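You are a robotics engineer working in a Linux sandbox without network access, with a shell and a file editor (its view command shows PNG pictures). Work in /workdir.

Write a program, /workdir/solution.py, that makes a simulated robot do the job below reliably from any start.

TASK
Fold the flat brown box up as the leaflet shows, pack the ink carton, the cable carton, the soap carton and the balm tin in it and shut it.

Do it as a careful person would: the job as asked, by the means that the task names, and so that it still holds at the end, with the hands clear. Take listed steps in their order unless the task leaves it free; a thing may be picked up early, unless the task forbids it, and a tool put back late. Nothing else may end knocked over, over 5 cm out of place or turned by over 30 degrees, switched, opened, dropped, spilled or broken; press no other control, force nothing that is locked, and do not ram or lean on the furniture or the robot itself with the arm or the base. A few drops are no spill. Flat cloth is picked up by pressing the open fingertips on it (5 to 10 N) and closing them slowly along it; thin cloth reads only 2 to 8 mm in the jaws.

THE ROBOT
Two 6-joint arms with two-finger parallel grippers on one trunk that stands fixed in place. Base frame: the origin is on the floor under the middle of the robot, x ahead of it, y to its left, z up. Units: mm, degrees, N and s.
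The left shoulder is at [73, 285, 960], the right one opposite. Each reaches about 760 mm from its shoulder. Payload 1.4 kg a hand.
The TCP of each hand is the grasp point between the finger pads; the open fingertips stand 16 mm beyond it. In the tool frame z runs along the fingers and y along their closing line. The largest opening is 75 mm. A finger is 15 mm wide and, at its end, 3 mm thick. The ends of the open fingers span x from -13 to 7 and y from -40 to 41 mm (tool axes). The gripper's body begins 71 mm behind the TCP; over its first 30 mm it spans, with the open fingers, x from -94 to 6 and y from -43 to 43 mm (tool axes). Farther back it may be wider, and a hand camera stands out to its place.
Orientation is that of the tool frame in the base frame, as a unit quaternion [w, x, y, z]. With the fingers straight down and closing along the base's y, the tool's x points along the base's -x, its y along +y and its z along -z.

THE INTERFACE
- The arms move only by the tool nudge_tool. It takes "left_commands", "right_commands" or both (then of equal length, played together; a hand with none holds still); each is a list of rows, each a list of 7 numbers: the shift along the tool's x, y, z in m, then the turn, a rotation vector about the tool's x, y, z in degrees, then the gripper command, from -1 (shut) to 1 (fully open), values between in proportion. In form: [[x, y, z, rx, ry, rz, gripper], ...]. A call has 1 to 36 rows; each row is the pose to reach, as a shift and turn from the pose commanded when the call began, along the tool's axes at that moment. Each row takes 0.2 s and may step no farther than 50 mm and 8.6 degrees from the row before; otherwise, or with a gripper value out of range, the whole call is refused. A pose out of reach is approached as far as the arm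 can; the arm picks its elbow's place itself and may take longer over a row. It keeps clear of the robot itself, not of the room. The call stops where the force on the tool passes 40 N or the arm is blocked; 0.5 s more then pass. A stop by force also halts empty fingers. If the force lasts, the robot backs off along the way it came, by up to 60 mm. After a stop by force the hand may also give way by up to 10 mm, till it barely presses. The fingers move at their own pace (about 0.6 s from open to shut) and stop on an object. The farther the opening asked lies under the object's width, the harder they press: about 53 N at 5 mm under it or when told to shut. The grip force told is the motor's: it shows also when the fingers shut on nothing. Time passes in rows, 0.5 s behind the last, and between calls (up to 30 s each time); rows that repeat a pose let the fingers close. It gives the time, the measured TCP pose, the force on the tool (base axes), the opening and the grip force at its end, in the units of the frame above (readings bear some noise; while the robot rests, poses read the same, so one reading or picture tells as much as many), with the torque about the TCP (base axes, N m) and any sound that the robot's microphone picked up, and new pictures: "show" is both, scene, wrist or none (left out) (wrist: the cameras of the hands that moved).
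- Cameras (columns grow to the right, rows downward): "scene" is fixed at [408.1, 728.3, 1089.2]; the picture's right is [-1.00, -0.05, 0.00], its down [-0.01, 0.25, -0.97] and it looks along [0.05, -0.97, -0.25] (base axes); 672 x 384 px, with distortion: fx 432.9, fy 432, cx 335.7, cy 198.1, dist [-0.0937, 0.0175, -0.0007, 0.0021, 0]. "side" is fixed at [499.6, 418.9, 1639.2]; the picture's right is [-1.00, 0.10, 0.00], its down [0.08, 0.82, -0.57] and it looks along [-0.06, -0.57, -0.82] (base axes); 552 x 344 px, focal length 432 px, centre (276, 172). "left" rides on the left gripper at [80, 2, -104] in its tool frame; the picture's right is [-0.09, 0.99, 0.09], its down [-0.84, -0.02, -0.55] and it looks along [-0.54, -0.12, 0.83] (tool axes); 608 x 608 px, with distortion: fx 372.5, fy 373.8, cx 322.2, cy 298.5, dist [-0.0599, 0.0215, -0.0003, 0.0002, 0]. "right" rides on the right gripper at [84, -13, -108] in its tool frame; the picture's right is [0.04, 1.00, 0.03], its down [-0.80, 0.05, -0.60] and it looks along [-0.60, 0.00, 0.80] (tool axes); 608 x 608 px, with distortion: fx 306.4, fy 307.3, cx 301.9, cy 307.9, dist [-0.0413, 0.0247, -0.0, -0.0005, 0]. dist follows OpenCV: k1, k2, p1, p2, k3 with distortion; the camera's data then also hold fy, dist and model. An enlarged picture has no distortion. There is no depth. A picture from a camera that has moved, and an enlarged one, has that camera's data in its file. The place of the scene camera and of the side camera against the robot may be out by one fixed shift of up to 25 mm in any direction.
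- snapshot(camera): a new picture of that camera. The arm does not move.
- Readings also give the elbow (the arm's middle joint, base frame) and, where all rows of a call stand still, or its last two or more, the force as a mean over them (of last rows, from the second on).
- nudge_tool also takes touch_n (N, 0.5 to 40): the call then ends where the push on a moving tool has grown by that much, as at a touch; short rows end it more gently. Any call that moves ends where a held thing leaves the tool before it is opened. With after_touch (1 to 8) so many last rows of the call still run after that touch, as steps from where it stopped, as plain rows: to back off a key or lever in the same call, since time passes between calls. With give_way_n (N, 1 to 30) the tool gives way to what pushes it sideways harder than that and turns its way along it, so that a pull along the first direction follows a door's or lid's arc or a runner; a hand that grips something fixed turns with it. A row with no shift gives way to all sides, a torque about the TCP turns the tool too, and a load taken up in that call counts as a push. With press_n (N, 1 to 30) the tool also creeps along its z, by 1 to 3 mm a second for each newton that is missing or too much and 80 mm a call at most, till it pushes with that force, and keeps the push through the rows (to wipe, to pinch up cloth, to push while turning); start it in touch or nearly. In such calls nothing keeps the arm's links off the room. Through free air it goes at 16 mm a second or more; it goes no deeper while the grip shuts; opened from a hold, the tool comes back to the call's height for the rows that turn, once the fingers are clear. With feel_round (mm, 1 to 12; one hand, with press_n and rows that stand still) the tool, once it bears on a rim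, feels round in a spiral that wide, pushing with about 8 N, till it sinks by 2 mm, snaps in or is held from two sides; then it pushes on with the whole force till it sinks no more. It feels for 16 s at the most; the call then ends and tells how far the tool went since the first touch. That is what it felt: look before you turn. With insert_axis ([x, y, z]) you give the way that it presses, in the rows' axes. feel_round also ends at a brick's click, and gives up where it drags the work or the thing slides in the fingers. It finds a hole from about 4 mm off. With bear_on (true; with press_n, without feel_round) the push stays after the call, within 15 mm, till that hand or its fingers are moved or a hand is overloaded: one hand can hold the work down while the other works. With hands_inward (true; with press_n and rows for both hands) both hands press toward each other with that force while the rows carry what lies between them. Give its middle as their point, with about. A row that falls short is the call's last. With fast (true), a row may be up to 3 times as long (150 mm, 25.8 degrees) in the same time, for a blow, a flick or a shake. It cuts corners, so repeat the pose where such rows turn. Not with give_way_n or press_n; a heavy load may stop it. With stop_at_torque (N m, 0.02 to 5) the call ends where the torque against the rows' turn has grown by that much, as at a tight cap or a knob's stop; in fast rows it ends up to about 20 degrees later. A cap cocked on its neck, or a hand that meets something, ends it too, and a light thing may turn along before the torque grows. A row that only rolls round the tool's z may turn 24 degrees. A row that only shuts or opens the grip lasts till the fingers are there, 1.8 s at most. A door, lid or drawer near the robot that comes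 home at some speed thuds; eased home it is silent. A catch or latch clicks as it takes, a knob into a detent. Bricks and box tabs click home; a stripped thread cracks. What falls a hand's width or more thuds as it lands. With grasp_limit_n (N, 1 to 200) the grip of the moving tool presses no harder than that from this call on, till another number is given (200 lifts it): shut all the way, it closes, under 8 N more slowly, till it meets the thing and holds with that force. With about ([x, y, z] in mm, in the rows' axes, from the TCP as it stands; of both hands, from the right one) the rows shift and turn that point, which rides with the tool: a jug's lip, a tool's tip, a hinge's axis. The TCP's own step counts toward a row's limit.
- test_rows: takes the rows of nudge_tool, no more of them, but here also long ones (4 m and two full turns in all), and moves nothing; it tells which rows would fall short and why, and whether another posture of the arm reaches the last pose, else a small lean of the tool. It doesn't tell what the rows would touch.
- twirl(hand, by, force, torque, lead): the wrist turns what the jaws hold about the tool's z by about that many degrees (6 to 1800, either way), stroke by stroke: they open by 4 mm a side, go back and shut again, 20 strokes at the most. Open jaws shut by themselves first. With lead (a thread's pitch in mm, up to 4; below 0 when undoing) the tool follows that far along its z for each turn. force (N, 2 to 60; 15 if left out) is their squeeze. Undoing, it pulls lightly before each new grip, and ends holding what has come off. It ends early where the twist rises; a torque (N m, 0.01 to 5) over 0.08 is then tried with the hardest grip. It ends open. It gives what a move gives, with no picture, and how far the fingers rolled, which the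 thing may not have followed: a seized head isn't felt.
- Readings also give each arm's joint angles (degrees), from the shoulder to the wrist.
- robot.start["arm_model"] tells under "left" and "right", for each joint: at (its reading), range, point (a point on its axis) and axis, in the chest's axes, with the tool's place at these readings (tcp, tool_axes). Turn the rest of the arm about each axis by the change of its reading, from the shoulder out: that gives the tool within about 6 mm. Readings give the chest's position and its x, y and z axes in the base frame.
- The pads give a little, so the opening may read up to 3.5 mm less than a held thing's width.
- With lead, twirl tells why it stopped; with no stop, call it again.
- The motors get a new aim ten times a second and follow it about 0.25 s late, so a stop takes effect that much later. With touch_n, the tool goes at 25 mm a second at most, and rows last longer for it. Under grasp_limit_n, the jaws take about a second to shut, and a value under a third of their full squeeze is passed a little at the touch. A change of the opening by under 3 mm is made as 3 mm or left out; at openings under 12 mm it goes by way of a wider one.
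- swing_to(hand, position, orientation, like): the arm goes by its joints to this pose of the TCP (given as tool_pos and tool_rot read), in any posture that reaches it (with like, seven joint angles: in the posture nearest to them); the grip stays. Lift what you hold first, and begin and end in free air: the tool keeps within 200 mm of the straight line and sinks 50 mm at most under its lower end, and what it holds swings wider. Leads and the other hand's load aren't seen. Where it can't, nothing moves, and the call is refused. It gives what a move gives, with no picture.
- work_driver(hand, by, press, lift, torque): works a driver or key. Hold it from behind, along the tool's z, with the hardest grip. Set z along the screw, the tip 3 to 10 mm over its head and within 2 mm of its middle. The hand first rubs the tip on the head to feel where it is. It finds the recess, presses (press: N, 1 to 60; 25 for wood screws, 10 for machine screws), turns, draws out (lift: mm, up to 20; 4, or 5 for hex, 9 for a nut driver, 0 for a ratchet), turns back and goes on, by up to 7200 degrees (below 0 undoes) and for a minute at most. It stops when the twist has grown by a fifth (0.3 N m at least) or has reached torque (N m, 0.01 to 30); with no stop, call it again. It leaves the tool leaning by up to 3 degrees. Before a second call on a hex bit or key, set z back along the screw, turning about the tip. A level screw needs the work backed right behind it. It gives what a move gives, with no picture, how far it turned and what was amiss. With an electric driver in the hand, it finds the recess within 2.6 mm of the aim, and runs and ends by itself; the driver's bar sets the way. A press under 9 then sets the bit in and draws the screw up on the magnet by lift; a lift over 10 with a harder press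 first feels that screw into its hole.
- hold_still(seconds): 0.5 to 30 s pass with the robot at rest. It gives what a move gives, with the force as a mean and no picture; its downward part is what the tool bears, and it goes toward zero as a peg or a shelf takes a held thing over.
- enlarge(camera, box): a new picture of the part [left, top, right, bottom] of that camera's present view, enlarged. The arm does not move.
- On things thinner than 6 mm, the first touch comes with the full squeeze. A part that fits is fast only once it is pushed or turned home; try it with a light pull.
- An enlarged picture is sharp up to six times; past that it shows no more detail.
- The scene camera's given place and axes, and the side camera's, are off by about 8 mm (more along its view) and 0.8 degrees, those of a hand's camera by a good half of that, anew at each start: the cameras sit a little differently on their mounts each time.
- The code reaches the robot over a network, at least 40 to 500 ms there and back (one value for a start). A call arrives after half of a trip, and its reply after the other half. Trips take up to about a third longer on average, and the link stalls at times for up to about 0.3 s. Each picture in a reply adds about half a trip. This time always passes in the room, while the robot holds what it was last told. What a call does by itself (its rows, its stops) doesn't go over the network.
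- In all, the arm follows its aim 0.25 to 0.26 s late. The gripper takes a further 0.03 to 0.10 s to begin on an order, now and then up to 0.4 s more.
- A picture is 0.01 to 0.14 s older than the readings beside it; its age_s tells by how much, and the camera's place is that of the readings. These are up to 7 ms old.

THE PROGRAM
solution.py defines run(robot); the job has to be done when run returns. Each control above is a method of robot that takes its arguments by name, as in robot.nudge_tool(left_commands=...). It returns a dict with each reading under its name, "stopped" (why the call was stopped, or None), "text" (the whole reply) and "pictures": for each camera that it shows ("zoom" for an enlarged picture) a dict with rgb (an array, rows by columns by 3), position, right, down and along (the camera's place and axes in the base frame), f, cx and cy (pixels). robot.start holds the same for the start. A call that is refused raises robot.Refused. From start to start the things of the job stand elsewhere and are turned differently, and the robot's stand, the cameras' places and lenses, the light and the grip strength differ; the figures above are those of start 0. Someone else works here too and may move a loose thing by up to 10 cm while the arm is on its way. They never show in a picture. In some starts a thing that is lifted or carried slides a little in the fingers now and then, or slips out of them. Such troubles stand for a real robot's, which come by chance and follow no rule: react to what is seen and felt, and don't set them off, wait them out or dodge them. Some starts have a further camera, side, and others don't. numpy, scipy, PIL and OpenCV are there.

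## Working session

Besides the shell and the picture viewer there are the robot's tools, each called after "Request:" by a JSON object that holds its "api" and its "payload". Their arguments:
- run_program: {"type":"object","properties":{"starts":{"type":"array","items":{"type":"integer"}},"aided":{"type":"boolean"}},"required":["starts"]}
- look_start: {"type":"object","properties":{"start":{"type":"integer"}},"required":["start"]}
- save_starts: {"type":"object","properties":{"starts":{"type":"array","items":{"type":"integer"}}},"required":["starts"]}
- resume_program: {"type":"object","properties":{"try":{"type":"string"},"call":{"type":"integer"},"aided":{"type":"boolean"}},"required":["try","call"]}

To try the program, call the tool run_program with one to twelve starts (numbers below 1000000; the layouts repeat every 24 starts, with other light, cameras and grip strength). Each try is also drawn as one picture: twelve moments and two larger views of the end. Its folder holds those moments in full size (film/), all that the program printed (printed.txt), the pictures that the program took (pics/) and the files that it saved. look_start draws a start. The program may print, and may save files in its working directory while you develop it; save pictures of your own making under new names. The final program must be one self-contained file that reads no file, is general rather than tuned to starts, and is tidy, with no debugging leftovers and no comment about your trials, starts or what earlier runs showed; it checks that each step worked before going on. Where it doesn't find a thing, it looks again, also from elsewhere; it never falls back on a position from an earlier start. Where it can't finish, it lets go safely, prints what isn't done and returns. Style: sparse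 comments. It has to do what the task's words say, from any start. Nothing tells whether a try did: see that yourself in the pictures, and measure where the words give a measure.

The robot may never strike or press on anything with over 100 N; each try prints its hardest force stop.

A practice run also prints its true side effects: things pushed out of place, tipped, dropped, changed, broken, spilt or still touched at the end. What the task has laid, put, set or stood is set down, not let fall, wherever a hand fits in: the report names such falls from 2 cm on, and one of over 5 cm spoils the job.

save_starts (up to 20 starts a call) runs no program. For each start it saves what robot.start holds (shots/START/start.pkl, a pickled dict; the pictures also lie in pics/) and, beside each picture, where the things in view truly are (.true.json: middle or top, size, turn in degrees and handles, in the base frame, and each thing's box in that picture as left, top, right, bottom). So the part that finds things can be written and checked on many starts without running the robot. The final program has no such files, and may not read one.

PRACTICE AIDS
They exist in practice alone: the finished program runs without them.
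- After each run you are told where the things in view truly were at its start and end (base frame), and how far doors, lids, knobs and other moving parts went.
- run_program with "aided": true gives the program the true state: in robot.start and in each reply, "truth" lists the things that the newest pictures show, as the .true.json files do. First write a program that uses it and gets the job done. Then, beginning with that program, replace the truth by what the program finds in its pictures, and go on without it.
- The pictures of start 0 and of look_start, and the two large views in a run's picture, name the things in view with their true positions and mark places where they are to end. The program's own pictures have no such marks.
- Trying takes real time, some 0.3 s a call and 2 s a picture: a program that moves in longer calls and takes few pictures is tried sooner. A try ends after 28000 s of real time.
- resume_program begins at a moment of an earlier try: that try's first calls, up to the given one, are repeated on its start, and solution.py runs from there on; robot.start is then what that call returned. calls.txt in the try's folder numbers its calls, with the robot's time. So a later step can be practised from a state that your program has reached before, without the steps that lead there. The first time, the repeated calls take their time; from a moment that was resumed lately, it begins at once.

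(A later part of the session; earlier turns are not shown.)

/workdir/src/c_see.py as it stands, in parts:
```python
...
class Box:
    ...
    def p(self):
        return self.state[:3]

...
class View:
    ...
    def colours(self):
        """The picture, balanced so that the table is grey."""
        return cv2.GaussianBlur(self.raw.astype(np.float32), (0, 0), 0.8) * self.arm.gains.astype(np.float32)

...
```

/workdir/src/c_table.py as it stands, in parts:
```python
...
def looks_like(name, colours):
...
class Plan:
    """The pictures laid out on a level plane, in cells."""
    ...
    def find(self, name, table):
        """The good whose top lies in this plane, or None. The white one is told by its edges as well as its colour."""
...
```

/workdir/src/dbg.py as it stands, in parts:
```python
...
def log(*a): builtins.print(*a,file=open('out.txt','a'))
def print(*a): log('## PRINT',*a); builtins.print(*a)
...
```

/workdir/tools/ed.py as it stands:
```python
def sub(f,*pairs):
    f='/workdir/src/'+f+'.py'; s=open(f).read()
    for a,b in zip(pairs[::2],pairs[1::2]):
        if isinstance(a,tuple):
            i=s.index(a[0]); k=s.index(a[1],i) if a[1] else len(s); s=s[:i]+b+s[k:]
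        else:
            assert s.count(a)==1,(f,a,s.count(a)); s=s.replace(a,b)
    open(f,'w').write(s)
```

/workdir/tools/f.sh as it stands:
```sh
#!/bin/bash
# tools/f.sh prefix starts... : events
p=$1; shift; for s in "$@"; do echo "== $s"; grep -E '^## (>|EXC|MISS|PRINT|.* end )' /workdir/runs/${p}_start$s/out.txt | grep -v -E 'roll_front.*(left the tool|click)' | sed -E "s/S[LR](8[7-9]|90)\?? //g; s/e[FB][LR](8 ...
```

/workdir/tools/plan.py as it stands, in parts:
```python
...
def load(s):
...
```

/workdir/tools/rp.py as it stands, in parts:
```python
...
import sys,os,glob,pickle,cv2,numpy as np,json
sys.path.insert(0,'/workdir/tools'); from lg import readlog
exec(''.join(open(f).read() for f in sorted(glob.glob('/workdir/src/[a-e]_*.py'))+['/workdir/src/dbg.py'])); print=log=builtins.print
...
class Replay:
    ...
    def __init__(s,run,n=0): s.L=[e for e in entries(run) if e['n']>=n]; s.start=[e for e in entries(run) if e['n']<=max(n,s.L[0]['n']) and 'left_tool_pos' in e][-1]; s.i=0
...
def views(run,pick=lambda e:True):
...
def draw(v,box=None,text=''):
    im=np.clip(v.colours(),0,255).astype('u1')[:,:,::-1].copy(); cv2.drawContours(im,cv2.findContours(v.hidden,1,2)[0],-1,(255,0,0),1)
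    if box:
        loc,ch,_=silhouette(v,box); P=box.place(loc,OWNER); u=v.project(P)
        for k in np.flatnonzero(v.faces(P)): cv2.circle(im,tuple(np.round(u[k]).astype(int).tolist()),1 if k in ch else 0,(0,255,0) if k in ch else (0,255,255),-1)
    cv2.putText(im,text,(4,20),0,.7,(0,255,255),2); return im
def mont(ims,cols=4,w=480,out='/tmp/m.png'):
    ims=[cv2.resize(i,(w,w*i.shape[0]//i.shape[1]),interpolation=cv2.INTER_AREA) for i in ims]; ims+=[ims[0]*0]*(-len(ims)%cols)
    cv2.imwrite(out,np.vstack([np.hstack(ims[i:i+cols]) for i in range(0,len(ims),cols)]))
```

Request:
{"api": "run_program", "payload": {"starts": [58,49,52,54,56,59,61,62,65,72], "aided": true}}

```text
start 58: the program ran to its end; ended at 938 s after 372 calls; force stops 0; side effects: none; picture: runs/068_start58/film.png
truly, at the start (base frame, mm): flat brown box middle [459.0, 74.0, 741.0], turned -117.0 degrees; ink carton middle [656.0, 254.0, 749.0], turned -121.0 degrees; flat brown box inside top [460.0, 73.0, 743.0], turned -117.0 degrees; cable carton middle [348.0, 398.0, 748.0], turned 151.0 degrees; soap carton middle [620.0, -167.0, 751.0], turned 19.0 degrees; balm tin middle [339.0, -127.0, 749.0], turned 2.0 degrees; flat brown box right front ear middle [321.0, 8.0, 741.0], turned to -0.0 degrees (shut 90.0, open 0.0); flat brown box right side middle [404.0, -34.0, 741.0], turned to -0.0 degrees (shut 90.0, open 0.0); flat brown box inner wall middle [327.0, 141.0, 741.0], turned to 0.0 degrees (shut 90.0, open 0.0); flat brown box right back ear middle [485.0, -75.0, 741.0], turned to 0.0 degrees (shut 90.0, open 0.0); flat brown box wall top middle [352.0, 129.0, 741.0], turned to 0.0 degrees (shut 90.0, open 0.0); flat brown box front wall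 middle [377.0, 116.0, 741.0], turned to 0.0 degrees (shut 90.0, open 0.0); flat brown box left front ear middle [432.0, 224.0, 741.0], turned to 0.0 degrees (shut 90.0, open 0.0); flat brown box back wall middle [541.0, 33.0, 741.0], turned to 0.0 degrees (shut 90.0, open 0.0); flat brown box right lid wing middle [570.0, -107.0, 741.0], turned to -0.0 degrees (shut 90.0, open 0.0); flat brown box left side middle [514.0, 183.0, 741.0], turned to -0.0 degrees (shut 90.0, open 0.0)
truly, at the end (base frame, mm): flat brown box middle [365.0, 26.0, 741.0], turned -90.0 degrees; ink carton middle [373.0, -8.0, 752.0], turned -93.0 degrees; flat brown box inside top [367.0, 26.0, 743.0], turned -90.0 degrees; cable carton middle [372.0, 68.0, 751.0], turned 90.0 degrees; soap carton middle [371.0, -14.0, 771.0], turned 90.0 degrees; balm tin middle [375.0, 68.0, 769.0], turned 55.0 degrees; flat brown box left side middle [364.0, 123.0, 767.0], turned to 89.3 degrees (shut 90.0, open 0.0); flat brown box left lid wing middle [368.0, 116.0, 773.0], turned to 98.8 degrees (shut 90.0, open 0.0); flat brown box left front ear middle [301.0, 94.0, 767.0], turned to 89.6 degrees (shut 90.0, open 0.0); flat brown box right side middle [366.0, -70.0, 767.0], turned to 89.6 degrees (shut 90.0, open 0.0); flat brown box right lid wing middle [370.0, -65.0, 773.0], turned to 90.6 degrees (shut 90.0, open 0.0); flat brown box right front ear middle [302.0, -41.0, 767.0], turned to 89.6 degrees (shut 90.0, open 0.0); flat brown box left back ear middle [428.0, 96.0, 767.0], turned to 89.4 degrees (shut 90.0, open 0.0); flat brown box wall top middle [301.0, 26.0, 791.0], turned to 89.0 degrees (shut 90.0, open 0.0); flat brown box lid flap middle [310.0, 26.0, 771.0], turned to 87.2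 degrees (shut 90.0, open 0.0); flat brown box front wall middle [298.0, 26.0, 767.0], turned to 89.4 degrees (shut 90.0, open 0.0)
truly, parts that move: flat brown box right front ear turns from 90 (shut) to 0 (open) degrees: -0 at the start, -70.4 to 146.3 on the way, 89.6 at the end; flat brown box right side turns from 90 (shut) to 0 (open) degrees: -0 at the start, -0 to 158.5 on the way, 89.6 at the end; flat brown box inner wall turns from 90 (shut) to 0 (open) degrees: 0 at the start, 0 to 108.6 on the way, 90.2 at the end; flat brown box right back ear turns from 90 (shut) to 0 (open) degrees: 0 at the start, -70.4 to 148.7 on the way, 89.4 at the end; flat brown box wall top turns from 90 (shut) to 0 (open) degrees: 0 at the start, 0 to 96.3 on the way, 89 at the end; flat brown box front wall turns from 90 (shut) to 0 (open) degrees: 0 at the start, 0 to 90.5 on the way, 89.4 at the end; flat brown box left front ear turns from 90 (shut) to 0 (open) degrees: 0 at the start, -70 to 147.7 on the way, 89.6 at the end; flat brown box back wall turns from 90 (shut) to 0 (open) degrees: 0 at the start, -0.9 to 90.5 on the way, 87.5 at the end

start 49: the program ran to its end; ended at 975 s after 364 calls; force stops 0; side effects: none; picture: runs/068_start49/film.png
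truly, at the start (base frame, mm): flat brown box middle [408.0, -52.0, 742.0], turned -101.0 degrees; ink carton middle [316.0, 234.0, 749.0], turned 39.0 degrees; flat brown box inside top [410.0, -52.0, 743.0], turned -101.0 degrees; cable carton middle [437.0, 270.0, 749.0], turned 11.0 degrees; soap carton middle [528.0, -237.0, 750.0], turned 112.0 degrees; balm tin middle [626.0, -198.0, 752.0], turned -93.0 degrees; flat brown box left front ear middle [340.0, 85.0, 742.0], turned to -0.0 degrees (shut 90.0, open 0.0); flat brown box right side middle [386.0, -171.0, 742.0], turned to 0.0 degrees (shut 90.0, open 0.0); flat brown box right front ear middle [295.0, -154.0, 742.0], turned to 0.0 degrees (shut 90.0, open 0.0); flat brown box left side middle [431.0, 68.0, 742.0], turned to -0.0 degrees (shut 90.0, open 0.0); flat brown box right back ear middle [476.0, -188.0, 742.0], turned to 0.0 degrees (shut 90.0, open 0.0); flat brown box wall top middle [290.0, -29.0, 742.0], turned to 0.0 degrees (shut 90.0, open 0.0); flat brown box front wall middle [318.0, -35.0, 742.0], turned to 0.0 degrees (shut 90.0, open 0.0); flat brown box inner wall middle [263.0, -24.0, 742.0], turned to 0.0 degrees (shut 90.0, open 0.0); flat brown box back wall middle [499.0, -69.0, 742.0], turned to -0.0 degrees (shut 90.0, open 0.0); flat brown box left back ear middle [521.0, 51.0, 742.0], turned to 0.0 degrees (shut 90.0, open 0.0)
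truly, at the end (base frame, mm): flat brown box middle [364.0, -9.0, 742.0], turned -89.0 degrees; ink carton middle [370.0, -43.0, 752.0], turned 90.0 degrees; flat brown box inside top [366.0, -9.0, 743.0], turned -89.0 degrees; cable carton middle [373.0, 32.0, 752.0], turned 90.0 degrees; soap carton middle [375.0, -46.0, 769.0], turned 89.0 degrees; balm tin middle [376.0, 29.0, 769.0], turned -105.0 degrees; flat brown box right side middle [365.0, -106.0, 767.0], turned to 89.3 degrees (shut 90.0, open 0.0); flat brown box right lid wing middle [368.0, -100.0, 773.0], turned to 90.8 degrees (shut 90.0, open 0.0); flat brown box right front ear middle [301.0, -77.0, 767.0], turned to 89.6 degrees (shut 90.0, open 0.0); flat brown box left side middle [363.0, 88.0, 767.0], turned to 89.3 degrees (shut 90.0, open 0.0); flat brown box left lid wing middle [366.0, 81.0, 773.0], turned to 98.4 degrees (shut 90.0, open 0.0); flat brown box left front ear middle [300.0, 58.0, 767.0], turned to 89.6 degrees (shut 90.0, open 0.0); hub cover middle [544.0, 310.0, 754.0], turned 148.0 degrees; flat brown box left back ear middle [427.0, 61.0, 767.0], turned to 89.5 degrees (shut 90.0, open 0.0); flat brown box wall top middle [300.0, -9.0, 792.0], turned to 88.8 degrees (shut 90.0, open 0.0); flat brown box lid flap middle [308.0, -9.0, 770.0], turned to 87.9 degrees (shut 90.0, open 0.0)
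truly, parts that move: flat brown box left front ear turns from 90 (shut) to 0 (open) degrees: -0 at the start, -70.5 to 149 on the way, 89.6 at the end; flat brown box right side turns from 90 (shut) to 0 (open) degrees: 0 at the start, 0 to 158.7 on the way, 89.3 at the end; flat brown box right front ear turns from 90 (shut) to 0 (open) degrees: 0 at the start, -70.9 to 149.7 on the way, 89.6 at the end; flat brown box left side turns from 90 (shut) to 0 (open) degrees: -0 at the start, -0 to 158.5 on the way, 89.3 at the end; flat brown box right back ear turns from 90 (shut) to 0 (open) degrees: 0 at the start, -70.9 to 146.4 on the way, 89.5 at the end; flat brown box wall top turns from 90 (shut) to 0 (open) degrees: 0 at the start, 0 to 98.1 on the way, 88.8 at the end; flat brown box front wall turns from 90 (shut) to 0 (open) degrees: 0 at the start, 0 to 90.5 on the way, 89.4 at the end; flat brown box inner wall turns from 90 (shut) to 0 (open) degrees: 0 at the start, 0 to 109.1 on the way, 90.4 at the end

start 52: the program ran to its end; ended at 921 s after 389 calls; force stops 0; side effects: none; picture: runs/068_start52/film.png
truly, at the start (base frame, mm): flat brown box middle [400.0, -104.0, 739.0], turned -119.0 degrees; ink carton middle [253.0, 73.0, 746.0], turned -98.0 degrees; flat brown box inside top [401.0, -105.0, 740.0], turned -119.0 degrees; cable carton middle [379.0, 120.0, 746.0], turned -172.0 degrees; soap carton middle [372.0, -306.0, 746.0], turned -115.0 degrees; balm tin middle [516.0, -313.0, 749.0], turned 123.0 degrees; flat brown box inner wall middle [270.0, -32.0, 739.0], turned to 0.0 degrees (shut 90.0, open 0.0); flat brown box wall top middle [295.0, -46.0, 739.0], turned to 0.0 degrees (shut 90.0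, open 0.0); flat brown box front wall middle [319.0, -59.0, 739.0], turned to 0.0 degrees (shut 90.0, open 0.0); flat brown box right back ear middle [421.0, -254.0, 739.0], turned to 0.0 degrees (shut 90.0, open 0.0); flat brown box right side middle [341.0, -210.0, 739.0], turned to -0.0 degrees (shut 90.0, open 0.0); flat brown box left front ear middle [377.0, 47.0, 739.0], turned to -0.0 degrees (shut 90.0, open 0.0); flat brown box right lid wing middle [505.0, -288.0, 739.0], turned to -0.0 degrees (shut 90.0, open 0.0); flat brown box right front ear middle [260.0, -166.0, 739.0], turned to -0.0 degrees (shut 90.0, open 0.0); flat brown box left side middle [458.0, 3.0, 739.0], turned to 0.0 degrees (shut 90.0, open 0.0); flat brown box back wall middle [480.0, -148.0, 739.0], turned to 0.0 degrees (shut 90.0, open 0.0)
truly, at the end (base frame, mm): flat brown box middle [361.0, -5.0, 739.0], turned -89.0 degrees; ink carton middle [366.0, -38.0, 749.0], turned -92.0 degrees; flat brown box inside top [363.0, -5.0, 740.0], turned -89.0 degrees; cable carton middle [372.0, 36.0, 749.0], turned -90.0 degrees; soap carton middle [371.0, -43.0, 767.0], turned -91.0 degrees; balm tin middle [370.0, 31.0, 767.0], turned 92.0 degrees; flat brown box right side middle [363.0, -101.0, 764.0], turned to 89.4 degrees (shut 90.0, open 0.0); flat brown box right lid wing middle [366.0, -97.0, 768.0], turned to 90.0 degrees (shut 90.0, open 0.0); flat brown box right front ear middle [299.0, -73.0, 764.0], turned to 89.6 degrees (shut 90.0, open 0.0); flat brown box left side middle [359.0, 92.0, 764.0], turned to 89.4 degrees (shut 90.0, open 0.0); flat brown box left lid wing middle [363.0, 84.0, 769.0], turned to 99.3 degrees (shut 90.0, open 0.0); flat brown box left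 front ear middle [296.0, 62.0, 764.0], turned to 89.6 degrees (shut 90.0, open 0.0); flat brown box right back ear middle [426.0, -72.0, 764.0], turned to 89.5 degrees (shut 90.0, open 0.0); flat brown box wall top middle [298.0, -6.0, 789.0], turned to 87.9 degrees (shut 90.0, open 0.0); flat brown box left back ear middle [423.0, 65.0, 764.0], turned to 89.5 degrees (shut 90.0, open 0.0); flat brown box front wall middle [294.0, -6.0, 764.0], turned to 89.4 degrees (shut 90.0, open 0.0)
truly, parts that move: flat brown box inner wall turns from 90 (shut) to 0 (open) degrees: 0 at the start, 0 to 109.2 on the way, 91.3 at the end; flat brown box wall top turns from 90 (shut) to 0 (open) degrees: 0 at the start, 0 to 98.1 on the way, 87.9 at the end; flat brown box front wall turns from 90 (shut) to 0 (open) degrees: 0 at the start, 0 to 90.5 on the way, 89.4 at the end; flat brown box right back ear turns from 90 (shut) to 0 (open) degrees: 0 at the start, -73.7 to 148.5 on the way, 89.5 at the end; flat brown box right side turns from 90 (shut) to 0 (open) degrees: -0 at the start, -0 to 159.5 on the way, 89.4 at the end; flat brown box left front ear turns from 90 (shut) to 0 (open) degrees: -0 at the start, -72.1 to 150.4 on the way, 89.6 at the end; flat brown box right lid wing turns from 90 (shut) to 0 (open) degrees: -0 at the start, -0 to 172 on the way, 90 at the end; flat brown box right front ear turns from 90 (shut) to 0 (open) degrees: -0 at the start, -73.7 to 150.1 on the way, 89.6 at the end

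start 54: the program ran to its end; ended at 1009 s after 394 calls; force stops 0; side effects: none; picture: runs/068_start54/film.png
truly, at the start (base frame, mm): flat brown box middle [452.0, 73.0, 733.0], turned -99.0 degrees; ink carton middle [366.0, 351.0, 740.0], turned -75.0 degrees; flat brown box inside top [454.0, 73.0, 734.0], turned -99.0 degrees; cable carton middle [500.0, 330.0, 740.0], turned -91.0 degrees; soap carton middle [640.0, -132.0, 740.0], turned -160.0 degrees; balm tin middle [346.0, -127.0, 740.0], turned -175.0 degrees; flat brown box right front ear middle [342.0, -32.0, 733.0], turned to -0.0 degrees (shut 90.0, open 0.0); flat brown box left front ear middle [380.0, 208.0, 733.0], turned to -0.0 degrees (shut 90.0, open 0.0); flat brown box inner wall middle [306.0, 97.0, 733.0], turned to -0.0 degrees (shut 90.0, open 0.0); flat brown box wall top middle [334.0, 92.0, 733.0], turned to -0.0 degrees (shut 90.0, open 0.0); flat brown box front wall middle [362.0, 88.0, 733.0], turned to -0.0 degrees (shut 90.0, open 0.0); flat brown box right side middle [433.0, -47.0, 733.0], turned to 0.0 degrees (shut 90.0, open 0.0); flat brown box left side middle [472.0, 193.0, 733.0], turned to 0.0 degrees (shut 90.0, open 0.0); flat brown box right back ear middle [523.0, -61.0, 733.0], turned to 0.0 degrees (shut 90.0, open 0.0); flat brown box left back ear middle [562.0, 179.0, 733.0], turned to 0.0 degrees (shut 90.0, open 0.0); hub cover middle [512.0, 441.0, 744.0], turned 106.0 degrees
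truly, at the end (base frame, mm): flat brown box middle [377.0, 16.0, 733.0], turned -90.0 degrees; ink carton middle [383.0, 55.0, 743.0], turned -90.0 degrees; flat brown box inside top [379.0, 16.0, 734.0], turned -90.0 degrees; cable carton middle [386.0, -19.0, 743.0], turned -89.0 degrees; soap carton middle [385.0, 54.0, 762.0], turned -89.0 degrees; balm tin middle [390.0, -24.0, 761.0], turned 134.0 degrees; flat brown box left side middle [377.0, 113.0, 758.0], turned to 89.6 degrees (shut 90.0, open 0.0); flat brown box left lid wing middle [381.0, 106.0, 763.0], turned to 96.9 degrees (shut 90.0, open 0.0); flat brown box left front ear middle [313.0, 83.0, 758.0], turned to 89.6 degrees (shut 90.0, open 0.0); hub cover middle [512.0, 441.0, 744.0], turned 106.0 degrees; flat brown box right side middle [378.0, -81.0, 758.0], turned to 89.5 degrees (shut 90.0, open 0.0); flat brown box right lid wing middle [382.0, -76.0, 763.0], turned to 91.1 degrees (shut 90.0, open 0.0); flat brown box right front ear middle [314.0, -52.0, 758.0], turned to 89.6 degrees (shut 90.0, open 0.0); flat brown box left back ear middle [440.0, 85.0, 758.0], turned to 89.4 degrees (shut 90.0, open 0.0); flat brown box wall top middle [314.0, 16.0, 783.0], turned to 88.8 degrees (shut 90.0, open 0.0); flat brown box front wall middle [310.0, 16.0, 758.0], turned to 89.4 degrees (shut 90.0, open 0.0)
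truly, parts that move: flat brown box right front ear turns from 90 (shut) to 0 (open) degrees: -0 at the start, -68.6 to 145.7 on the way, 89.6 at the end; flat brown box left front ear turns from 90 (shut) to 0 (open) degrees: -0 at the start, -70.9 to 145.1 on the way, 89.6 at the end; flat brown box inner wall turns from 90 (shut) to 0 (open) degrees: -0 at the start, -0 to 107.9 on the way, 90.4 at the end; flat brown box wall top turns from 90 (shut) to 0 (open) degrees: -0 at the start, -0 to 98.1 on the way, 88.8 at the end; flat brown box front wall turns from 90 (shut) to 0 (open) degrees: -0 at the start, -0 to 90.5 on the way, 89.4 at the end; flat brown box right side turns from 90 (shut) to 0 (open) degrees: 0 at the start, 0 to 158 on the way, 89.5 at the end; flat brown box left side turns from 90 (shut) to 0 (open) degrees: 0 at the start, 0 to 158.7 on the way, 89.6 at the end; flat brown box right back ear turns from 90 (shut) to 0 (open) degrees: 0 at the start, -68.5 to 147.3 on the way, 89.4 at the end

start 56: the program ran to its end; ended at 1001 s after 374 calls; force stops 0; side effects: none; picture: runs/068_start56/film.png
truly, at the start (base frame, mm): flat brown box middle [296.0, -70.0, 738.0], turned -101.0 degrees; ink carton middle [489.0, -312.0, 745.0], turned -154.0 degrees; flat brown box inside top [297.0, -71.0, 739.0], turned -101.0 degrees; cable carton middle [318.0, 167.0, 745.0], turned -77.0 degrees; soap carton middle [297.0, -298.0, 745.0], turned -115.0 degrees; balm tin middle [441.0, 138.0, 746.0], turned 108.0 degrees; flat brown box left side middle [319.0, 49.0, 738.0], turned to -0.0 degrees (shut 90.0, open 0.0); flat brown box right back ear middle [362.0, -207.0, 738.0], turned to -0.0 degrees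 (shut 90.0, open 0.0); flat brown box right side middle [272.0, -190.0, 738.0], turned to -0.0 degrees (shut 90.0, open 0.0); flat brown box left front ear middle [228.0, 67.0, 738.0], turned to -0.0 degrees (shut 90.0, open 0.0); flat brown box left back ear middle [408.0, 31.0, 738.0], turned to -0.0 degrees (shut 90.0, open 0.0); flat brown box right lid wing middle [452.0, -214.0, 738.0], turned to 0.0 degrees (shut 90.0, open 0.0); flat brown box right front ear middle [182.0, -172.0, 738.0], turned to -0.0 degrees (shut 90.0, open 0.0); flat brown box back wall middle [386.0, -88.0, 738.0], turned to -0.1 degrees (shut 90.0, open 0.0); flat brown box front wall middle [205.0, -53.0, 738.0], turned to -0.1 degrees (shut 90.0, open 0.0); flat brown box left lid wing middle [494.0, 4.0, 738.0], turned to 0.0 degrees (shut 90.0, open 0.0)
truly, at the end (base frame, mm): flat brown box middle [375.0, -4.0, 738.0], turned -88.0 degrees; ink carton middle [383.0, -43.0, 748.0], turned -87.0 degrees; flat brown box inside top [377.0, -4.0, 739.0], turned -88.0 degrees; cable carton middle [388.0, 37.0, 748.0], turned -88.0 degrees; soap carton middle [386.0, -43.0, 765.0], turned -90.0 degrees; balm tin middle [384.0, 36.0, 766.0], turned 146.0 degrees; flat brown box right side middle [379.0, -101.0, 763.0], turned to 89.4 degrees (shut 90.0, open 0.0); flat brown box right lid wing middle [382.0, -95.0, 767.0], turned to 90.9 degrees (shut 90.0, open 0.0); flat brown box right front ear middle [314.0, -73.0, 763.0], turned to 89.6 degrees (shut 90.0, open 0.0); flat brown box left side middle [372.0, 93.0, 763.0], turned to 89.4 degrees (shut 90.0, open 0.0); flat brown box left lid wing middle [376.0, 85.0, 768.0], turned to 99.2 degrees (shut 90.0, open 0.0); flat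 brown box left front ear middle [310.0, 61.0, 763.0], turned to 89.6 degrees (shut 90.0, open 0.0); flat brown box right back ear middle [441.0, -70.0, 763.0], turned to 89.5 degrees (shut 90.0, open 0.0); flat brown box wall top middle [312.0, -6.0, 788.0], turned to 87.8 degrees (shut 90.0, open 0.0); flat brown box left back ear middle [436.0, 67.0, 763.0], turned to 89.5 degrees (shut 90.0, open 0.0); hub cover middle [579.0, 275.0, 748.0], turned 51.0 degrees
truly, parts that move: flat brown box left side turns from 90 (shut) to 0 (open) degrees: -0 at the start, -0 to 158.1 on the way, 89.4 at the end; flat brown box right back ear turns from 90 (shut) to 0 (open) degrees: -0 at the start, -71.6 to 149.1 on the way, 89.5 at the end; flat brown box right side turns from 90 (shut) to 0 (open) degrees: -0 at the start, -0 to 158.9 on the way, 89.4 at the end; flat brown box left front ear turns from 90 (shut) to 0 (open) degrees: -0 at the start, -69 to 150 on the way, 89.6 at the end; flat brown box left back ear turns from 90 (shut) to 0 (open) degrees: -0 at the start, -68.9 to 149.3 on the way, 89.5 at the end; flat brown box right lid wing turns from 90 (shut) to 0 (open) degrees: 0 at the start, 0 to 172 on the way, 90.9 at the end; flat brown box right front ear turns from 90 (shut) to 0 (open) degrees: -0 at the start, -71.7 to 151.9 on the way, 89.6 at the end; flat brown box back wall turns from 90 (shut) to 0 (open) degrees: -0.1 at the start, -0.9 to 90.5 on the way, 88.3 at the end

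start 59: the program ran to its end; ended at 998 s after 383 calls; force stops 0; side effects: none; picture: runs/068_start59/film.png
truly, at the start (base frame, mm): flat brown box middle [447.0, -52.0, 746.0], turned -109.0 degrees; ink carton middle [650.0, 166.0, 753.0], turned -5.0 degrees; flat brown box inside top [449.0, -52.0, 747.0], turned -109.0 degrees; cable carton middle [443.0, -250.0, 753.0], turned 72.0 degrees; soap carton middle [575.0, -287.0, 753.0], turned 77.0 degrees; balm tin middle [412.0, 201.0, 754.0], turned -92.0 degrees; flat brown box inner wall middle [308.0, -3.0, 746.0], turned to 0.0 degrees (shut 90.0, open 0.0); flat brown box wall top middle [334.0, -12.0, 746.0], turned to 0.0 degrees (shut 90.0, open 0.0); flat brown box front wall middle [361.0, -21.0, 746.0], turned to -0.1 degrees (shut 90.0, open 0.0); flat brown box left front ear middle [401.0, 94.0, 746.0], turned to -0.0 degrees (shut 90.0, open 0.0); flat brown box right front ear middle [320.0, -136.0, 746.0], turned to -0.0 degrees (shut 90.0, open 0.0); flat brown box left side middle [488.0, 63.0, 746.0], turned to -0.0 degrees (shut 90.0, open 0.0); flat brown box right side middle [407.0, -167.0, 746.0], turned to -0.0 degrees (shut 90.0, open 0.0); flat brown box back wall middle [534.0, -82.0, 746.0], turned to -0.1 degrees (shut 90.0, open 0.0); flat brown box left back ear middle [574.0, 32.0, 746.0], turned to -0.0 degrees (shut 90.0, open 0.0); flat brown box right back ear middle [493.0, -197.0, 746.0], turned to -0.0 degrees (shut 90.0, open 0.0)
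truly, at the end (base frame, mm): flat brown box middle [374.0, -1.0, 746.0], turned -87.0 degrees; ink carton middle [382.0, 42.0, 756.0], turned 92.0 degrees; flat brown box inside top [376.0, -1.0, 747.0], turned -87.0 degrees; cable carton middle [383.0, -40.0, 756.0], turned 92.0 degrees; soap carton middle [384.0, 37.0, 773.0], turned 91.0 degrees; balm tin middle [387.0, -34.0, 775.0], turned -69.0 degrees; flat brown box right side middle [379.0, -98.0, 771.0], turned to 89.4 degrees (shut 90.0, open 0.0); flat brown box right lid wing middle [382.0, -93.0, 776.0], turned to 90.3 degrees (shut 90.0, open 0.0); flat brown box left side middle [369.0, 96.0, 771.0], turned to 89.4 degrees (shut 90.0, open 0.0); flat brown box right front ear middle [314.0, -72.0, 771.0], turned to 89.6 degrees (shut 90.0, open 0.0); flat brown box left lid wing middle [374.0, 88.0, 776.0], turned to 99.5 degrees (shut 90.0, open 0.0); flat brown box left front ear middle [308.0, 63.0, 771.0], turned to 89.6 degrees (shut 90.0, open 0.0); flat brown box left back ear middle [434.0, 71.0, 771.0], turned to 89.5 degrees (shut 90.0, open 0.0); flat brown box right back ear middle [441.0, -67.0, 771.0], turned to 89.5 degrees (shut 90.0, open 0.0); flat brown box wall top middle [311.0, -4.0, 796.0], turned to 88.7 degrees (shut 90.0, open 0.0); flat brown box front wall middle [307.0, -4.0, 771.0], turned to 89.4 degrees (shut 90.0, open 0.0)
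truly, parts that move: flat brown box inner wall turns from 90 (shut) to 0 (open) degrees: 0 at the start, 0 to 110 on the way, 90.5 at the end; flat brown box wall top turns from 90 (shut) to 0 (open) degrees: 0 at the start, 0 to 98 on the way, 88.7 at the end; flat brown box front wall turns from 90 (shut) to 0 (open) degrees: -0.1 at the start, -0.1 to 90.5 on the way, 89.4 at the end; flat brown box left front ear turns from 90 (shut) to 0 (open) degrees: -0 at the start, -70.1 to 148.9 on the way, 89.6 at the end; flat brown box right front ear turns from 90 (shut) to 0 (open) degrees: -0 at the start, -69.2 to 149.4 on the way, 89.6 at the end; flat brown box left side turns from 90 (shut) to 0 (open) degrees: -0 at the start, -0 to 158.4 on the way, 89.4 at the end; flat brown box right side turns from 90 (shut) to 0 (open) degrees: -0 at the start, -0 to 158.1 on the way, 89.4 at the end; flat brown box back wall turns from 90 (shut) to 0 (open) degrees: -0.1 at the start, -1 to 90.5 on the way, 88.5 at the end

start 61: the program ran to its end; ended at 1054 s after 423 calls; force stops 0; side effects: none; picture: runs/068_start61/film.png
truly, at the start (base frame, mm): flat brown box middle [456.0, -62.0, 745.0], turned -116.0 degrees; ink carton middle [322.0, 160.0, 752.0], turned 77.0 degrees; flat brown box inside top [458.0, -62.0, 746.0], turned -116.0 degrees; cable carton middle [583.0, 139.0, 752.0], turned -25.0 degrees; soap carton middle [495.0, -277.0, 753.0], turned -93.0 degrees; balm tin middle [405.0, -294.0, 752.0], turned -54.0 degrees; flat brown box right side middle [402.0, -171.0, 745.0], turned to 0.0 degrees (shut 90.0, open 0.0); flat brown box right front ear middle [319.0, -130.0, 745.0], turned to -0.0 degrees (shut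 90.0, open 0.0); flat brown box right back ear middle [484.0, -211.0, 745.0], turned to 0.0 degrees (shut 90.0, open 0.0); flat brown box inner wall middle [323.0, 4.0, 745.0], turned to -0.0 degrees (shut 90.0, open 0.0); flat brown box left front ear middle [427.0, 88.0, 745.0], turned to -0.0 degrees (shut 90.0, open 0.0); flat brown box wall top middle [348.0, -9.0, 745.0], turned to -0.0 degrees (shut 90.0, open 0.0); flat brown box front wall middle [374.0, -21.0, 745.0], turned to -0.0 degrees (shut 90.0, open 0.0); flat brown box right lid wing middle [570.0, -241.0, 745.0], turned to 0.0 degrees (shut 90.0, open 0.0); flat brown box back wall middle [538.0, -102.0, 745.0], turned to -0.0 degrees (shut 90.0, open 0.0); flat brown box left side middle [510.0, 48.0, 745.0], turned to 0.0 degrees (shut 90.0, open 0.0)
truly, at the end (base frame, mm): flat brown box middle [371.0, -11.0, 745.0], turned -87.0 degrees; ink carton middle [378.0, -48.0, 755.0], turned 92.0 degrees; flat brown box inside top [373.0, -11.0, 746.0], turned -87.0 degrees; cable carton middle [378.0, 28.0, 755.0], turned -87.0 degrees; soap carton middle [385.0, -51.0, 774.0], turned -88.0 degrees; balm tin middle [387.0, 24.0, 772.0], turned -53.0 degrees; flat brown box right side middle [377.0, -108.0, 770.0], turned to 89.3 degrees (shut 90.0, open 0.0); flat brown box right lid wing middle [380.0, -102.0, 778.0], turned to 92.0 degrees (shut 90.0, open 0.0); flat brown box right front ear middle [312.0, -82.0, 770.0], turned to 89.6 degrees (shut 90.0, open 0.0); flat brown box left side middle [366.0, 86.0, 770.0], turned to 89.3 degrees (shut 90.0, open 0.0); flat brown box left lid wing middle [370.0, 79.0, 778.0], turned to 95.4 degrees (shut 90.0, open 0.0); flat brown box left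 front ear middle [304.0, 53.0, 770.0], turned to 89.6 degrees (shut 90.0, open 0.0); hub cover middle [552.0, 266.0, 756.0], turned 132.0 degrees; flat brown box right back ear middle [438.0, -76.0, 770.0], turned to 89.4 degrees (shut 90.0, open 0.0); flat brown box wall top middle [308.0, -15.0, 795.0], turned to 88.2 degrees (shut 90.0, open 0.0); flat brown box left back ear middle [431.0, 61.0, 770.0], turned to 89.4 degrees (shut 90.0, open 0.0)
truly, parts that move: flat brown box right side turns from 90 (shut) to 0 (open) degrees: 0 at the start, 0 to 158 on the way, 89.3 at the end; flat brown box right front ear turns from 90 (shut) to 0 (open) degrees: -0 at the start, -68.7 to 147.6 on the way, 89.6 at the end; flat brown box right back ear turns from 90 (shut) to 0 (open) degrees: 0 at the start, -68.7 to 144.7 on the way, 89.4 at the end; flat brown box inner wall turns from 90 (shut) to 0 (open) degrees: -0 at the start, -0 to 108.2 on the way, 90.9 at the end; flat brown box left front ear turns from 90 (shut) to 0 (open) degrees: -0 at the start, -69.3 to 146.9 on the way, 89.6 at the end; flat brown box wall top turns from 90 (shut) to 0 (open) degrees: -0 at the start, -0 to 97.6 on the way, 88.2 at the end; flat brown box front wall turns from 90 (shut) to 0 (open) degrees: -0 at the start, -0 to 90.5 on the way, 89.4 at the end; flat brown box right lid wing turns from 90 (shut) to 0 (open) degrees: 0 at the start, 0 to 172 on the way, 92 at the end

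start 62: the program ran to its end; ended at 947 s after 380 calls; force stops 0; side effects: none; picture: runs/068_start62/film.png
truly, at the start (base frame, mm): flat brown box middle [374.0, 135.0, 735.0], turned -90.0 degrees; ink carton middle [638.0, 364.0, 742.0], turned -4.0 degrees; flat brown box inside top [376.0, 135.0, 737.0], turned -90.0 degrees; cable carton middle [405.0, 354.0, 742.0], turned 104.0 degrees; soap carton middle [527.0, -69.0, 744.0], turned -110.0 degrees; balm tin middle [405.0, -89.0, 743.0], turned -1.0 degrees; flat brown box left side middle [375.0, 256.0, 735.0], turned to 0.0 degrees (shut 90.0, open 0.0); flat brown box left front ear middle [282.0, 256.0, 735.0], turned to -0.0 degrees (shut 90.0, open 0.0); flat brown box left back ear middle [466.0, 256.0, 735.0], turned to 0.0 degrees (shut 90.0, open 0.0); flat brown box front wall middle [283.0, 135.0, 735.0], turned to -0.0 degrees (shut 90.0, open 0.0); flat brown box back wall middle [466.0, 135.0, 735.0], turned to -0.0 degrees (shut 90.0, open 0.0); flat brown box wall top middle [254.0, 135.0, 735.0], turned to -0.0 degrees (shut 90.0, open 0.0); flat brown box left lid wing middle [556.0, 245.0, 735.0], turned to 0.0 degrees (shut 90.0, open 0.0); hub cover middle [503.0, 448.0, 746.0], turned 146.0 degrees; flat brown box inner wall middle [226.0, 135.0, 735.0], turned to -0.0 degrees (shut 90.0, open 0.0); flat brown box lid middle [553.0, 134.0, 735.0], turned to -0.0 degrees (shut 90.0, open 0.0)
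truly, at the end (base frame, mm): flat brown box middle [382.0, 20.0, 735.0], turned -88.0 degrees; ink carton middle [392.0, 56.0, 745.0], turned -88.0 degrees; flat brown box inside top [384.0, 20.0, 737.0], turned -88.0 degrees; cable carton middle [391.0, -14.0, 745.0], turned 91.0 degrees; soap carton middle [390.0, 61.0, 763.0], turned -88.0 degrees; balm tin middle [392.0, -14.0, 762.0], turned 52.0 degrees; flat brown box left side middle [378.0, 117.0, 761.0], turned to 89.4 degrees (shut 90.0, open 0.0); flat brown box left lid wing middle [383.0, 109.0, 765.0], turned to 98.1 degrees (shut 90.0, open 0.0); hub cover middle [503.0, 448.0, 746.0], turned 146.0 degrees; flat brown box left front ear middle [316.0, 85.0, 761.0], turned to 89.6 degrees (shut 90.0, open 0.0); flat brown box right side middle [386.0, -77.0, 761.0], turned to 89.4 degrees (shut 90.0, open 0.0); flat brown box right lid wing middle [389.0, -72.0, 765.0], turned to 90.5 degrees (shut 90.0, open 0.0); flat brown box right front ear middle [321.0, -50.0, 761.0], turned to 89.6 degrees (shut 90.0, open 0.0); flat brown box left back ear middle [443.0, 91.0, 761.0], turned to 89.5 degrees (shut 90.0, open 0.0); flat brown box wall top middle [319.0, 17.0, 786.0], turned to 89.8 degrees (shut 90.0, open 0.0); flat brown box front wall middle [315.0, 17.0, 761.0], turned to 89.4 degrees (shut 90.0, open 0.0)
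truly, parts that move: flat brown box left side turns from 90 (shut) to 0 (open) degrees: 0 at the start, 0 to 158.5 on the way, 89.4 at the end; flat brown box left front ear turns from 90 (shut) to 0 (open) degrees: -0 at the start, -70.4 to 152.4 on the way, 89.6 at the end; flat brown box left back ear turns from 90 (shut) to 0 (open) degrees: 0 at the start, -70.3 to 148.2 on the way, 89.5 at the end; flat brown box front wall turns from 90 (shut) to 0 (open) degrees: -0 at the start, -0 to 90.5 on the way, 89.4 at the end; flat brown box back wall turns from 90 (shut) to 0 (open) degrees: -0 at the start, -0.9 to 90.5 on the way, 88.4 at the end; flat brown box wall top turns from 90 (shut) to 0 (open) degrees: -0 at the start, -0 to 98.2 on the way, 89.8 at the end; flat brown box left lid wing turns from 90 (shut) to 0 (open) degrees: 0 at the start, 0 to 163.2 on the way, 98.1 at the end; flat brown box inner wall turns from 90 (shut) to 0 (open) degrees: -0 at the start, -0 to 106.3 on the way, 89.3 at the end

start 65: the program ran to its end; ended at 252 s after 116 calls; force stops 0; side effects: none; picture: runs/068_start65/film.png
truly, at the start (base frame, mm): flat brown box middle [435.0, 22.0, 750.0], turned -70.0 degrees; ink carton middle [602.0, -121.0, 758.0], turned 66.0 degrees; flat brown box inside top [436.0, 23.0, 752.0], turned -70.0 degrees; cable carton middle [353.0, 266.0, 758.0], turned 174.0 degrees; soap carton middle [376.0, -192.0, 758.0], turned -109.0 degrees; balm tin middle [445.0, 296.0, 758.0], turned -83.0 degrees; flat brown box inner wall middle [296.0, -28.0, 750.0], turned to -0.0 degrees (shut 90.0, open 0.0); flat brown box wall top middle [322.0, -19.0, 750.0], turned to -0.0 degrees (shut 90.0, open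 0.0); flat brown box front wall middle [349.0, -9.0, 750.0], turned to -0.0 degrees (shut 90.0, open 0.0); flat brown box right front ear middle [389.0, -123.0, 750.0], turned to -0.0 degrees (shut 90.0, open 0.0); flat brown box left front ear middle [307.0, 105.0, 750.0], turned to -0.0 degrees (shut 90.0, open 0.0); flat brown box right side middle [476.0, -92.0, 750.0], turned to 0.0 degrees (shut 90.0, open 0.0); flat brown box left side middle [393.0, 137.0, 750.0], turned to 0.0 degrees (shut 90.0, open 0.0); flat brown box left back ear middle [479.0, 168.0, 750.0], turned to 0.0 degrees (shut 90.0, open 0.0); flat brown box back wall middle [521.0, 54.0, 750.0], turned to -0.0 degrees (shut 90.0, open 0.0); flat brown box right back ear middle [562.0, -61.0, 750.0], turned to 0.0 degrees (shut 90.0, open 0.0)
truly, at the end (base frame, mm): flat brown box middle [403.0, 10.0, 750.0], turned -86.0 degrees; ink carton middle [594.0, -142.0, 758.0], turned 82.0 degrees; flat brown box inside top [404.0, 10.0, 752.0], turned -86.0 degrees; cable carton middle [353.0, 266.0, 758.0], turned 174.0 degrees; soap carton middle [374.0, -205.0, 758.0], turned -90.0 degrees; balm tin middle [445.0, 296.0, 758.0], turned -83.0 degrees; flat brown box left front ear middle [303.0, 125.0, 750.0], turned to 0.0 degrees (shut 90.0, open 0.0); flat brown box right front ear middle [318.0, -117.0, 750.0], turned to 0.0 degrees (shut 90.0, open 0.0); flat brown box left side middle [395.0, 131.0, 750.0], turned to -0.0 degrees (shut 90.0, open 0.0); flat brown box right side middle [410.0, -112.0, 750.0], turned to -0.0 degrees (shut 90.0, open 0.0); flat brown box left back ear middle [486.0, 137.0, 750.0], turned to 0.1 degrees (shut 90.0, open 0.0); flat brown box wall top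 middle [283.0, 2.0, 750.0], turned to -0.0 degrees (shut 90.0, open 0.0); flat brown box front wall middle [311.0, 4.0, 750.0], turned to 0.0 degrees (shut 90.0, open 0.0); flat brown box inner wall middle [255.0, 1.0, 750.0], turned to -0.0 degrees (shut 90.0, open 0.0); flat brown box right back ear middle [501.0, -106.0, 750.0], turned to 0.0 degrees (shut 90.0, open 0.0); hub cover middle [623.0, 412.0, 761.0], turned 90.0 degrees
truly, parts that move: flat brown box inner wall turns from 90 (shut) to 0 (open) degrees: -0 at the start, -0 to -0 on the way, -0 at the end; flat brown box wall top turns from 90 (shut) to 0 (open) degrees: -0 at the start, -0 to -0 on the way, -0 at the end; flat brown box front wall turns from 90 (shut) to 0 (open) degrees: -0 at the start, -0 to -0 on the way, 0 at the end; flat brown box right front ear turns from 90 (shut) to 0 (open) degrees: -0 at the start, -0 to -0 on the way, 0 at the end; flat brown box left front ear turns from 90 (shut) to 0 (open) degrees: -0 at the start, -0 to -0 on the way, 0 at the end; flat brown box right side turns from 90 (shut) to 0 (open) degrees: 0 at the start, 0 to 0 on the way, -0 at the end; flat brown box left side turns from 90 (shut) to 0 (open) degrees: 0 at the start, 0 to 0 on the way, -0 at the end; flat brown box left back ear turns from 90 (shut) to 0 (open) degrees: 0 at the start, 0 to 0.1 on the way, 0.1 at the end
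Stopped: the ink carton was not found. Not done: laying the flat box out, folding the tray, raising the back wall, packing, shutting the lid.

start 72: the program ran to its end; ended at 1066 s after 476 calls; force stops 0; side effects: none; picture: runs/068_start72/film.png
truly, at the start (base frame, mm): flat brown box middle [513.0, -147.0, 742.0], turned 78.0 degrees; ink carton middle [355.0, 115.0, 749.0], turned 169.0 degrees; flat brown box inside top [511.0, -147.0, 744.0], turned 78.0 degrees; cable carton middle [472.0, 96.0, 749.0], turned 160.0 degrees; soap carton middle [449.0, -369.0, 750.0], turned 72.0 degrees; balm tin middle [535.0, -343.0, 750.0], turned -176.0 degrees; flat brown box left lid wing middle [312.0, -216.0, 742.0], turned to 0.0 degrees (shut 90.0, open 0.0); flat brown box left back ear middle [397.0, -246.0, 742.0], turned to -0.0 degrees (shut 90.0, open 0.0); flat brown box lid middle [339.0, -109.0, 742.0], turned to 0.1 degrees (shut 90.0, open 0.0); flat brown box back wall middle [423.0, -128.0, 742.0], turned to -0.1 degrees (shut 90.0, open 0.0); flat brown box lid flap middle [259.0, -91.0, 742.0], turned to -0.0 degrees (shut 90.0, open 0.0); flat brown box left side middle [486.0, -266.0, 742.0], turned to -0.0 degrees (shut 90.0, open 0.0); flat brown box right lid wing middle [360.0, 0.0, 742.0], turned to 0.0 degrees (shut 90.0, open 0.0); flat brown box left front ear middle [577.0, -286.0, 742.0], turned to -0.0 degrees (shut 90.0, open 0.0); flat brown box right back ear middle [450.0, -9.0, 742.0], turned to -0.0 degrees (shut 90.0, open 0.0); flat brown box front wall middle [602.0, -167.0, 742.0], turned to -0.1 degrees (shut 90.0, open 0.0)
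truly, at the end (base frame, mm): flat brown box middle [368.0, -2.0, 742.0], turned -87.0 degrees; flat brown box inside top [370.0, -2.0, 744.0], turned -87.0 degrees; cable carton middle [377.0, 40.0, 752.0], turned -86.0 degrees; soap carton middle [380.0, -39.0, 770.0], turned 92.0 degrees; balm tin middle [378.0, 36.0, 769.0], turned -159.0 degrees; flat brown box right side middle [374.0, -98.0, 767.0], turned to 89.6 degrees (shut 90.0, open 0.0); flat brown box right lid wing middle [378.0, -93.0, 772.0], turned to 92.3 degrees (shut 90.0, open 0.0); flat brown box right front ear middle [309.0, -73.0, 767.0], turned to 89.6 degrees (shut 90.0, open 0.0); flat brown box left side middle [362.0, 95.0, 767.0], turned to 89.6 degrees (shut 90.0, open 0.0); flat brown box left lid wing middle [367.0, 88.0, 772.0], turned to 98.7 degrees (shut 90.0, open 0.0); flat brown box left front ear middle [301.0, 62.0, 767.0], turned to 89.6 degrees (shut 90.0, open 0.0); flat brown box right back ear middle [436.0, -67.0, 767.0], turned to 89.4 degrees (shut 90.0, open 0.0); flat brown box left back ear middle [427.0, 70.0, 767.0], turned to 89.4 degrees (shut 90.0, open 0.0); flat brown box wall top middle [305.0, -6.0, 792.0], turned to 87.2 degrees (shut 90.0, open 0.0); flat brown box front wall middle [301.0, -6.0, 767.0], turned to 89.4 degrees (shut 90.0, open 0.0); flat brown box inner wall middle [308.0, -5.0, 768.0], turned to 92.0 degrees (shut 90.0, open 0.0)
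truly, parts that move: flat brown box left lid wing turns from 90 (shut) to 0 (open) degrees: 0 at the start, 0 to 164.7 on the way, 98.7 at the end; flat brown box left back ear turns from 90 (shut) to 0 (open) degrees: -0 at the start, -69 to 151.5 on the way, 89.4 at the end; flat brown box lid turns from 90 (shut) to 0 (open) degrees: 0.1 at the start, -0.7 to 94.1 on the way, 94.1 at the end; flat brown box back wall turns from 90 (shut) to 0 (open) degrees: -0.1 at the start, -1 to 90.5 on the way, 87.6 at the end; flat brown box lid flap turns from 90 (shut) to 0 (open) degrees: -0 at the start, -0 to 112.6 on the way, 85.6 at the end; flat brown box left side turns from 90 (shut) to 0 (open) degrees: -0 at the start, -0 to 158.1 on the way, 89.6 at the end; flat brown box right lid wing turns from 90 (shut) to 0 (open) degrees: 0 at the start, 0 to 172 on the way, 92.3 at the end; flat brown box left front ear turns from 90 (shut) to 0 (open) degrees: -0 at the start, -69 to 152.2 on the way, 89.6 at the end
```

```bash
cd /workdir; N=7 C=150 tools/f.sh 068 58 49 52 54 56 59 61 62 65 72
```

```text
== 58
372 938s end | 365,26,741,-90,0 F89 T89 I90? B88? L92? fl87 wL99 wR91
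== 49
364 974s end | 364,-9,742,-89,0 F89? T89 I90? B88? L92? fl88? wL98 wR91
== 52
> 342 fold_wing/hem (right hand): left the tool
389 921s end | 361,-5,739,-89,0 F89 T88 I91? B89? L93? fl87? wL99 wR90
== 54
394 1009s end | 377,16,733,-90,0 F89 T89 I90? B88? L94? fl86? wL97 wR91
== 56
374 1001s end | 375,-4,738,-88,0 F89? T88 I91? B88? L93? fl87? wL99 wR91
== 59
383 998s end | 374,-1,746,-87,0 F89 T89 I90? B88? L93? fl87? wL100 wR90
== 61
MISS 171 Missed('the left hand cannot reach [475.  45. 818.]')
MISS 205 Missed("a finger came down on the card's edge")
> 394 fold_flap/twist (left hand): left the tool
423 1054s end | 371,-11,745,-87,0 F89? T88 I91? B87? L91? fl89? wL95 wR92
== 62
380 947s end | 382,20,735,-88,0 F89 T90 I89? B88? L93? fl87? wL98 wR90
== 65
PRINT Stopped: the ink carton was not found. 
MISS 112 None
116 252s end | 403,10,750,-86,0 
== 72
> 369 shift/carry (right hand): left the tool
476 1066s end | 368,-2,742,-87,0 F89 T87 I92? B88? L94? fl86? wL99 wR92
```

```bash
cd /workdir; du -sh runs/068_start65/* runs/068_start61/* | sort -h | tail -6; du -sh runs/068_start61; df -h /workdir | tail -1; grep -E '^##' runs/068_start65/out.txt | cut -c1-120
```

```text
5.0M	runs/068_start65/st_59.pkl
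5.0M	runs/068_start65/st_67.pkl
25M	runs/068_start65/pics
56M	runs/068_start61/pics
204M	runs/068_start65/log.pkl
439M	runs/068_start61/log.pkl
694M	runs/068_start61
/dev/vda        252G   54G   28G  67% /
## box 441,26,746,-70 err [0. 0. 0. 0.] sup 0.00 
## 24 42s take_stock() | 435,22,750,-70,0 
## 36 84s shift(soap carton) | 435,22,750,-70,0 
## good soap carton 381,-201,746 err 1,-1,0,1 tilt 0  inbox 192,-135,8
## 42 95s shift(ink carton) | 435,22,750,-70,0 
## good ink carton 7383,-5747,746 err 6776,-5630,0,51 tilt 0  inbox 191,108,8
## 51 115s locate() | 411,9,750,-83,0 
## box 416,13,746,-83 err [-0.3 -0.1  0.  -0.2] sup 0.94 
## 59 132s locate() | 405,10,750,-85,0 
## box 411,14,746,-85 err [ 0.4 -0.2  0.  -0.2] sup 0.92 
## 67 149s locate() | 403,10,750,-86,0 
## box 408,14,746,-86 err [-0.8 -0.3  0.  -0.3] sup 0.92 
## box 408,14,746,-86 err [0. 0. 0. 0.] sup 0.00 
## PRINT Stopped: the ink carton was not found. Not done: laying the flat box out, folding the tray, raising the back wa
## MISS 112 None
## 116 252s end | 403,10,750,-86,0 
```

```bash
cd /workdir && cat > /tmp/q.py <<'E'
import sys; sys.path.insert(0,'/workdir/tools')
from rp import *
ims=[]
for e,j,v in views('068_start65',lambda e:37<=e['n']<=42):
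    ims.append(draw(v,None,str(e['n']))); g=j.goods['ink carton']; print(e['n'],g.p,g.yaw)
    P=Plan([v],g.p[2]+18,(g.p[0]-120,g.p[0]+120),(g.p[1]-120,g.p[1]+120)); n=P.find(g.name,j.table); print(n and vars(n))
    ims.append(np.dstack([looks_like(g.name,P.colours[0])*255,P.seen[0]*100,P.seen[0]*0]).astype('u1'))
mont(ims,4,400)
E
python /tmp/q.py; cat tools/lg.py | head -20
python - <<'E'
import sys; sys.path.insert(0,'/workdir/tools')
from ed import sub
sub('dbg',"    if hasattr(o,'__dict__') and","    if type(o).__name__=='Table': return ('@table',o.points[0,0,2],zlib.compress(pickle.dumps(o.taken)),o.edges)\n    if hasattr(o,'__dict__') and",
"def thaw(o,b):\n","def thaw(o,b):\n    if isinstance(o,tuple) and o and isinstance(o[0],str) and o[0]=='@table':\n        x=object.__new__(Table); Plan.__init__(x,[],o[1]); x.taken=pickle.loads(zlib.decompress(o[2])); x.edges=o[3]; return x\n")
E
cat > tools/slim.py <<'E'
import sys,pickle,glob,zlib,os
def slim(st):
    t=st['job'].get('table')
    if t and t[0]=='@obj' and 'edges' in t[2]: d=t[2]; st['job']['table']=('@table',d['points'][0,0,2],zlib.compress(pickle.dumps(d['taken'])),d['edges'])
    return st
for r in sorted(glob.glob('/workdir/runs/0[4-6]*')):
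    f=r+'/log.pkl'
    if os.path.exists(f) and os.path.getsize(f)>2e7:
        i=open(f,'rb'); o=open('/tmp/l.pkl','wb')
        while True:
            try: e=pickle.load(i)
            except EOFError: break
            if 'state' in e: slim(e['state'])
            pickle.dump(e,o)
        o.close(); os.system(f'rm -f {f}; mv /tmp/l.pkl {f}')
    for f in glob.glob(r+'/st_*.pkl'):
        if os.path.getsize(f)>2e6: s=slim(pickle.load(open(f,'rb'))); os.remove(f); pickle.dump(s,open(f,'wb'))
E
timeout 550 python tools/slim.py; df -h /workdir | tail -1
```

```text
40 [ 614.1 -116.7  746.1] 246.33974745859365
{'name': 'ink carton', 'p': array([ 610.7, -114.5,  746.1]), 'yaw': np.float64(66.67118982064814), 'scale': np.float64(1.0061902659659105), 'score': 0.6180958151817322, 'width': np.float64(48.2971327663637), 'length': np.float64(70.43331861761374), 'round': np.False_, 'checked': False}
42 [ 610.7 -114.5  746.1] 66.67118982064814
{'name': 'ink carton', 'p': array([ 7351.1, -5103.5,   746.1]), 'yaw': np.float64(420.7108221439164), 'scale': np.float64(1.0000082910371308), 'score': 0.6292384266853333, 'width': np.float64(48.000397969782284), 'length': np.float64(70.00058037259916), 'round': np.False_, 'checked': False}
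import pickle
def readlog(run):
    L=[]; f=open(run+'/log.pkl','rb')
    while True:
        try: L.append(pickle.load(f))
        except EOFError: return L
/dev/vda        252G  7.0G   75G   9% /
```

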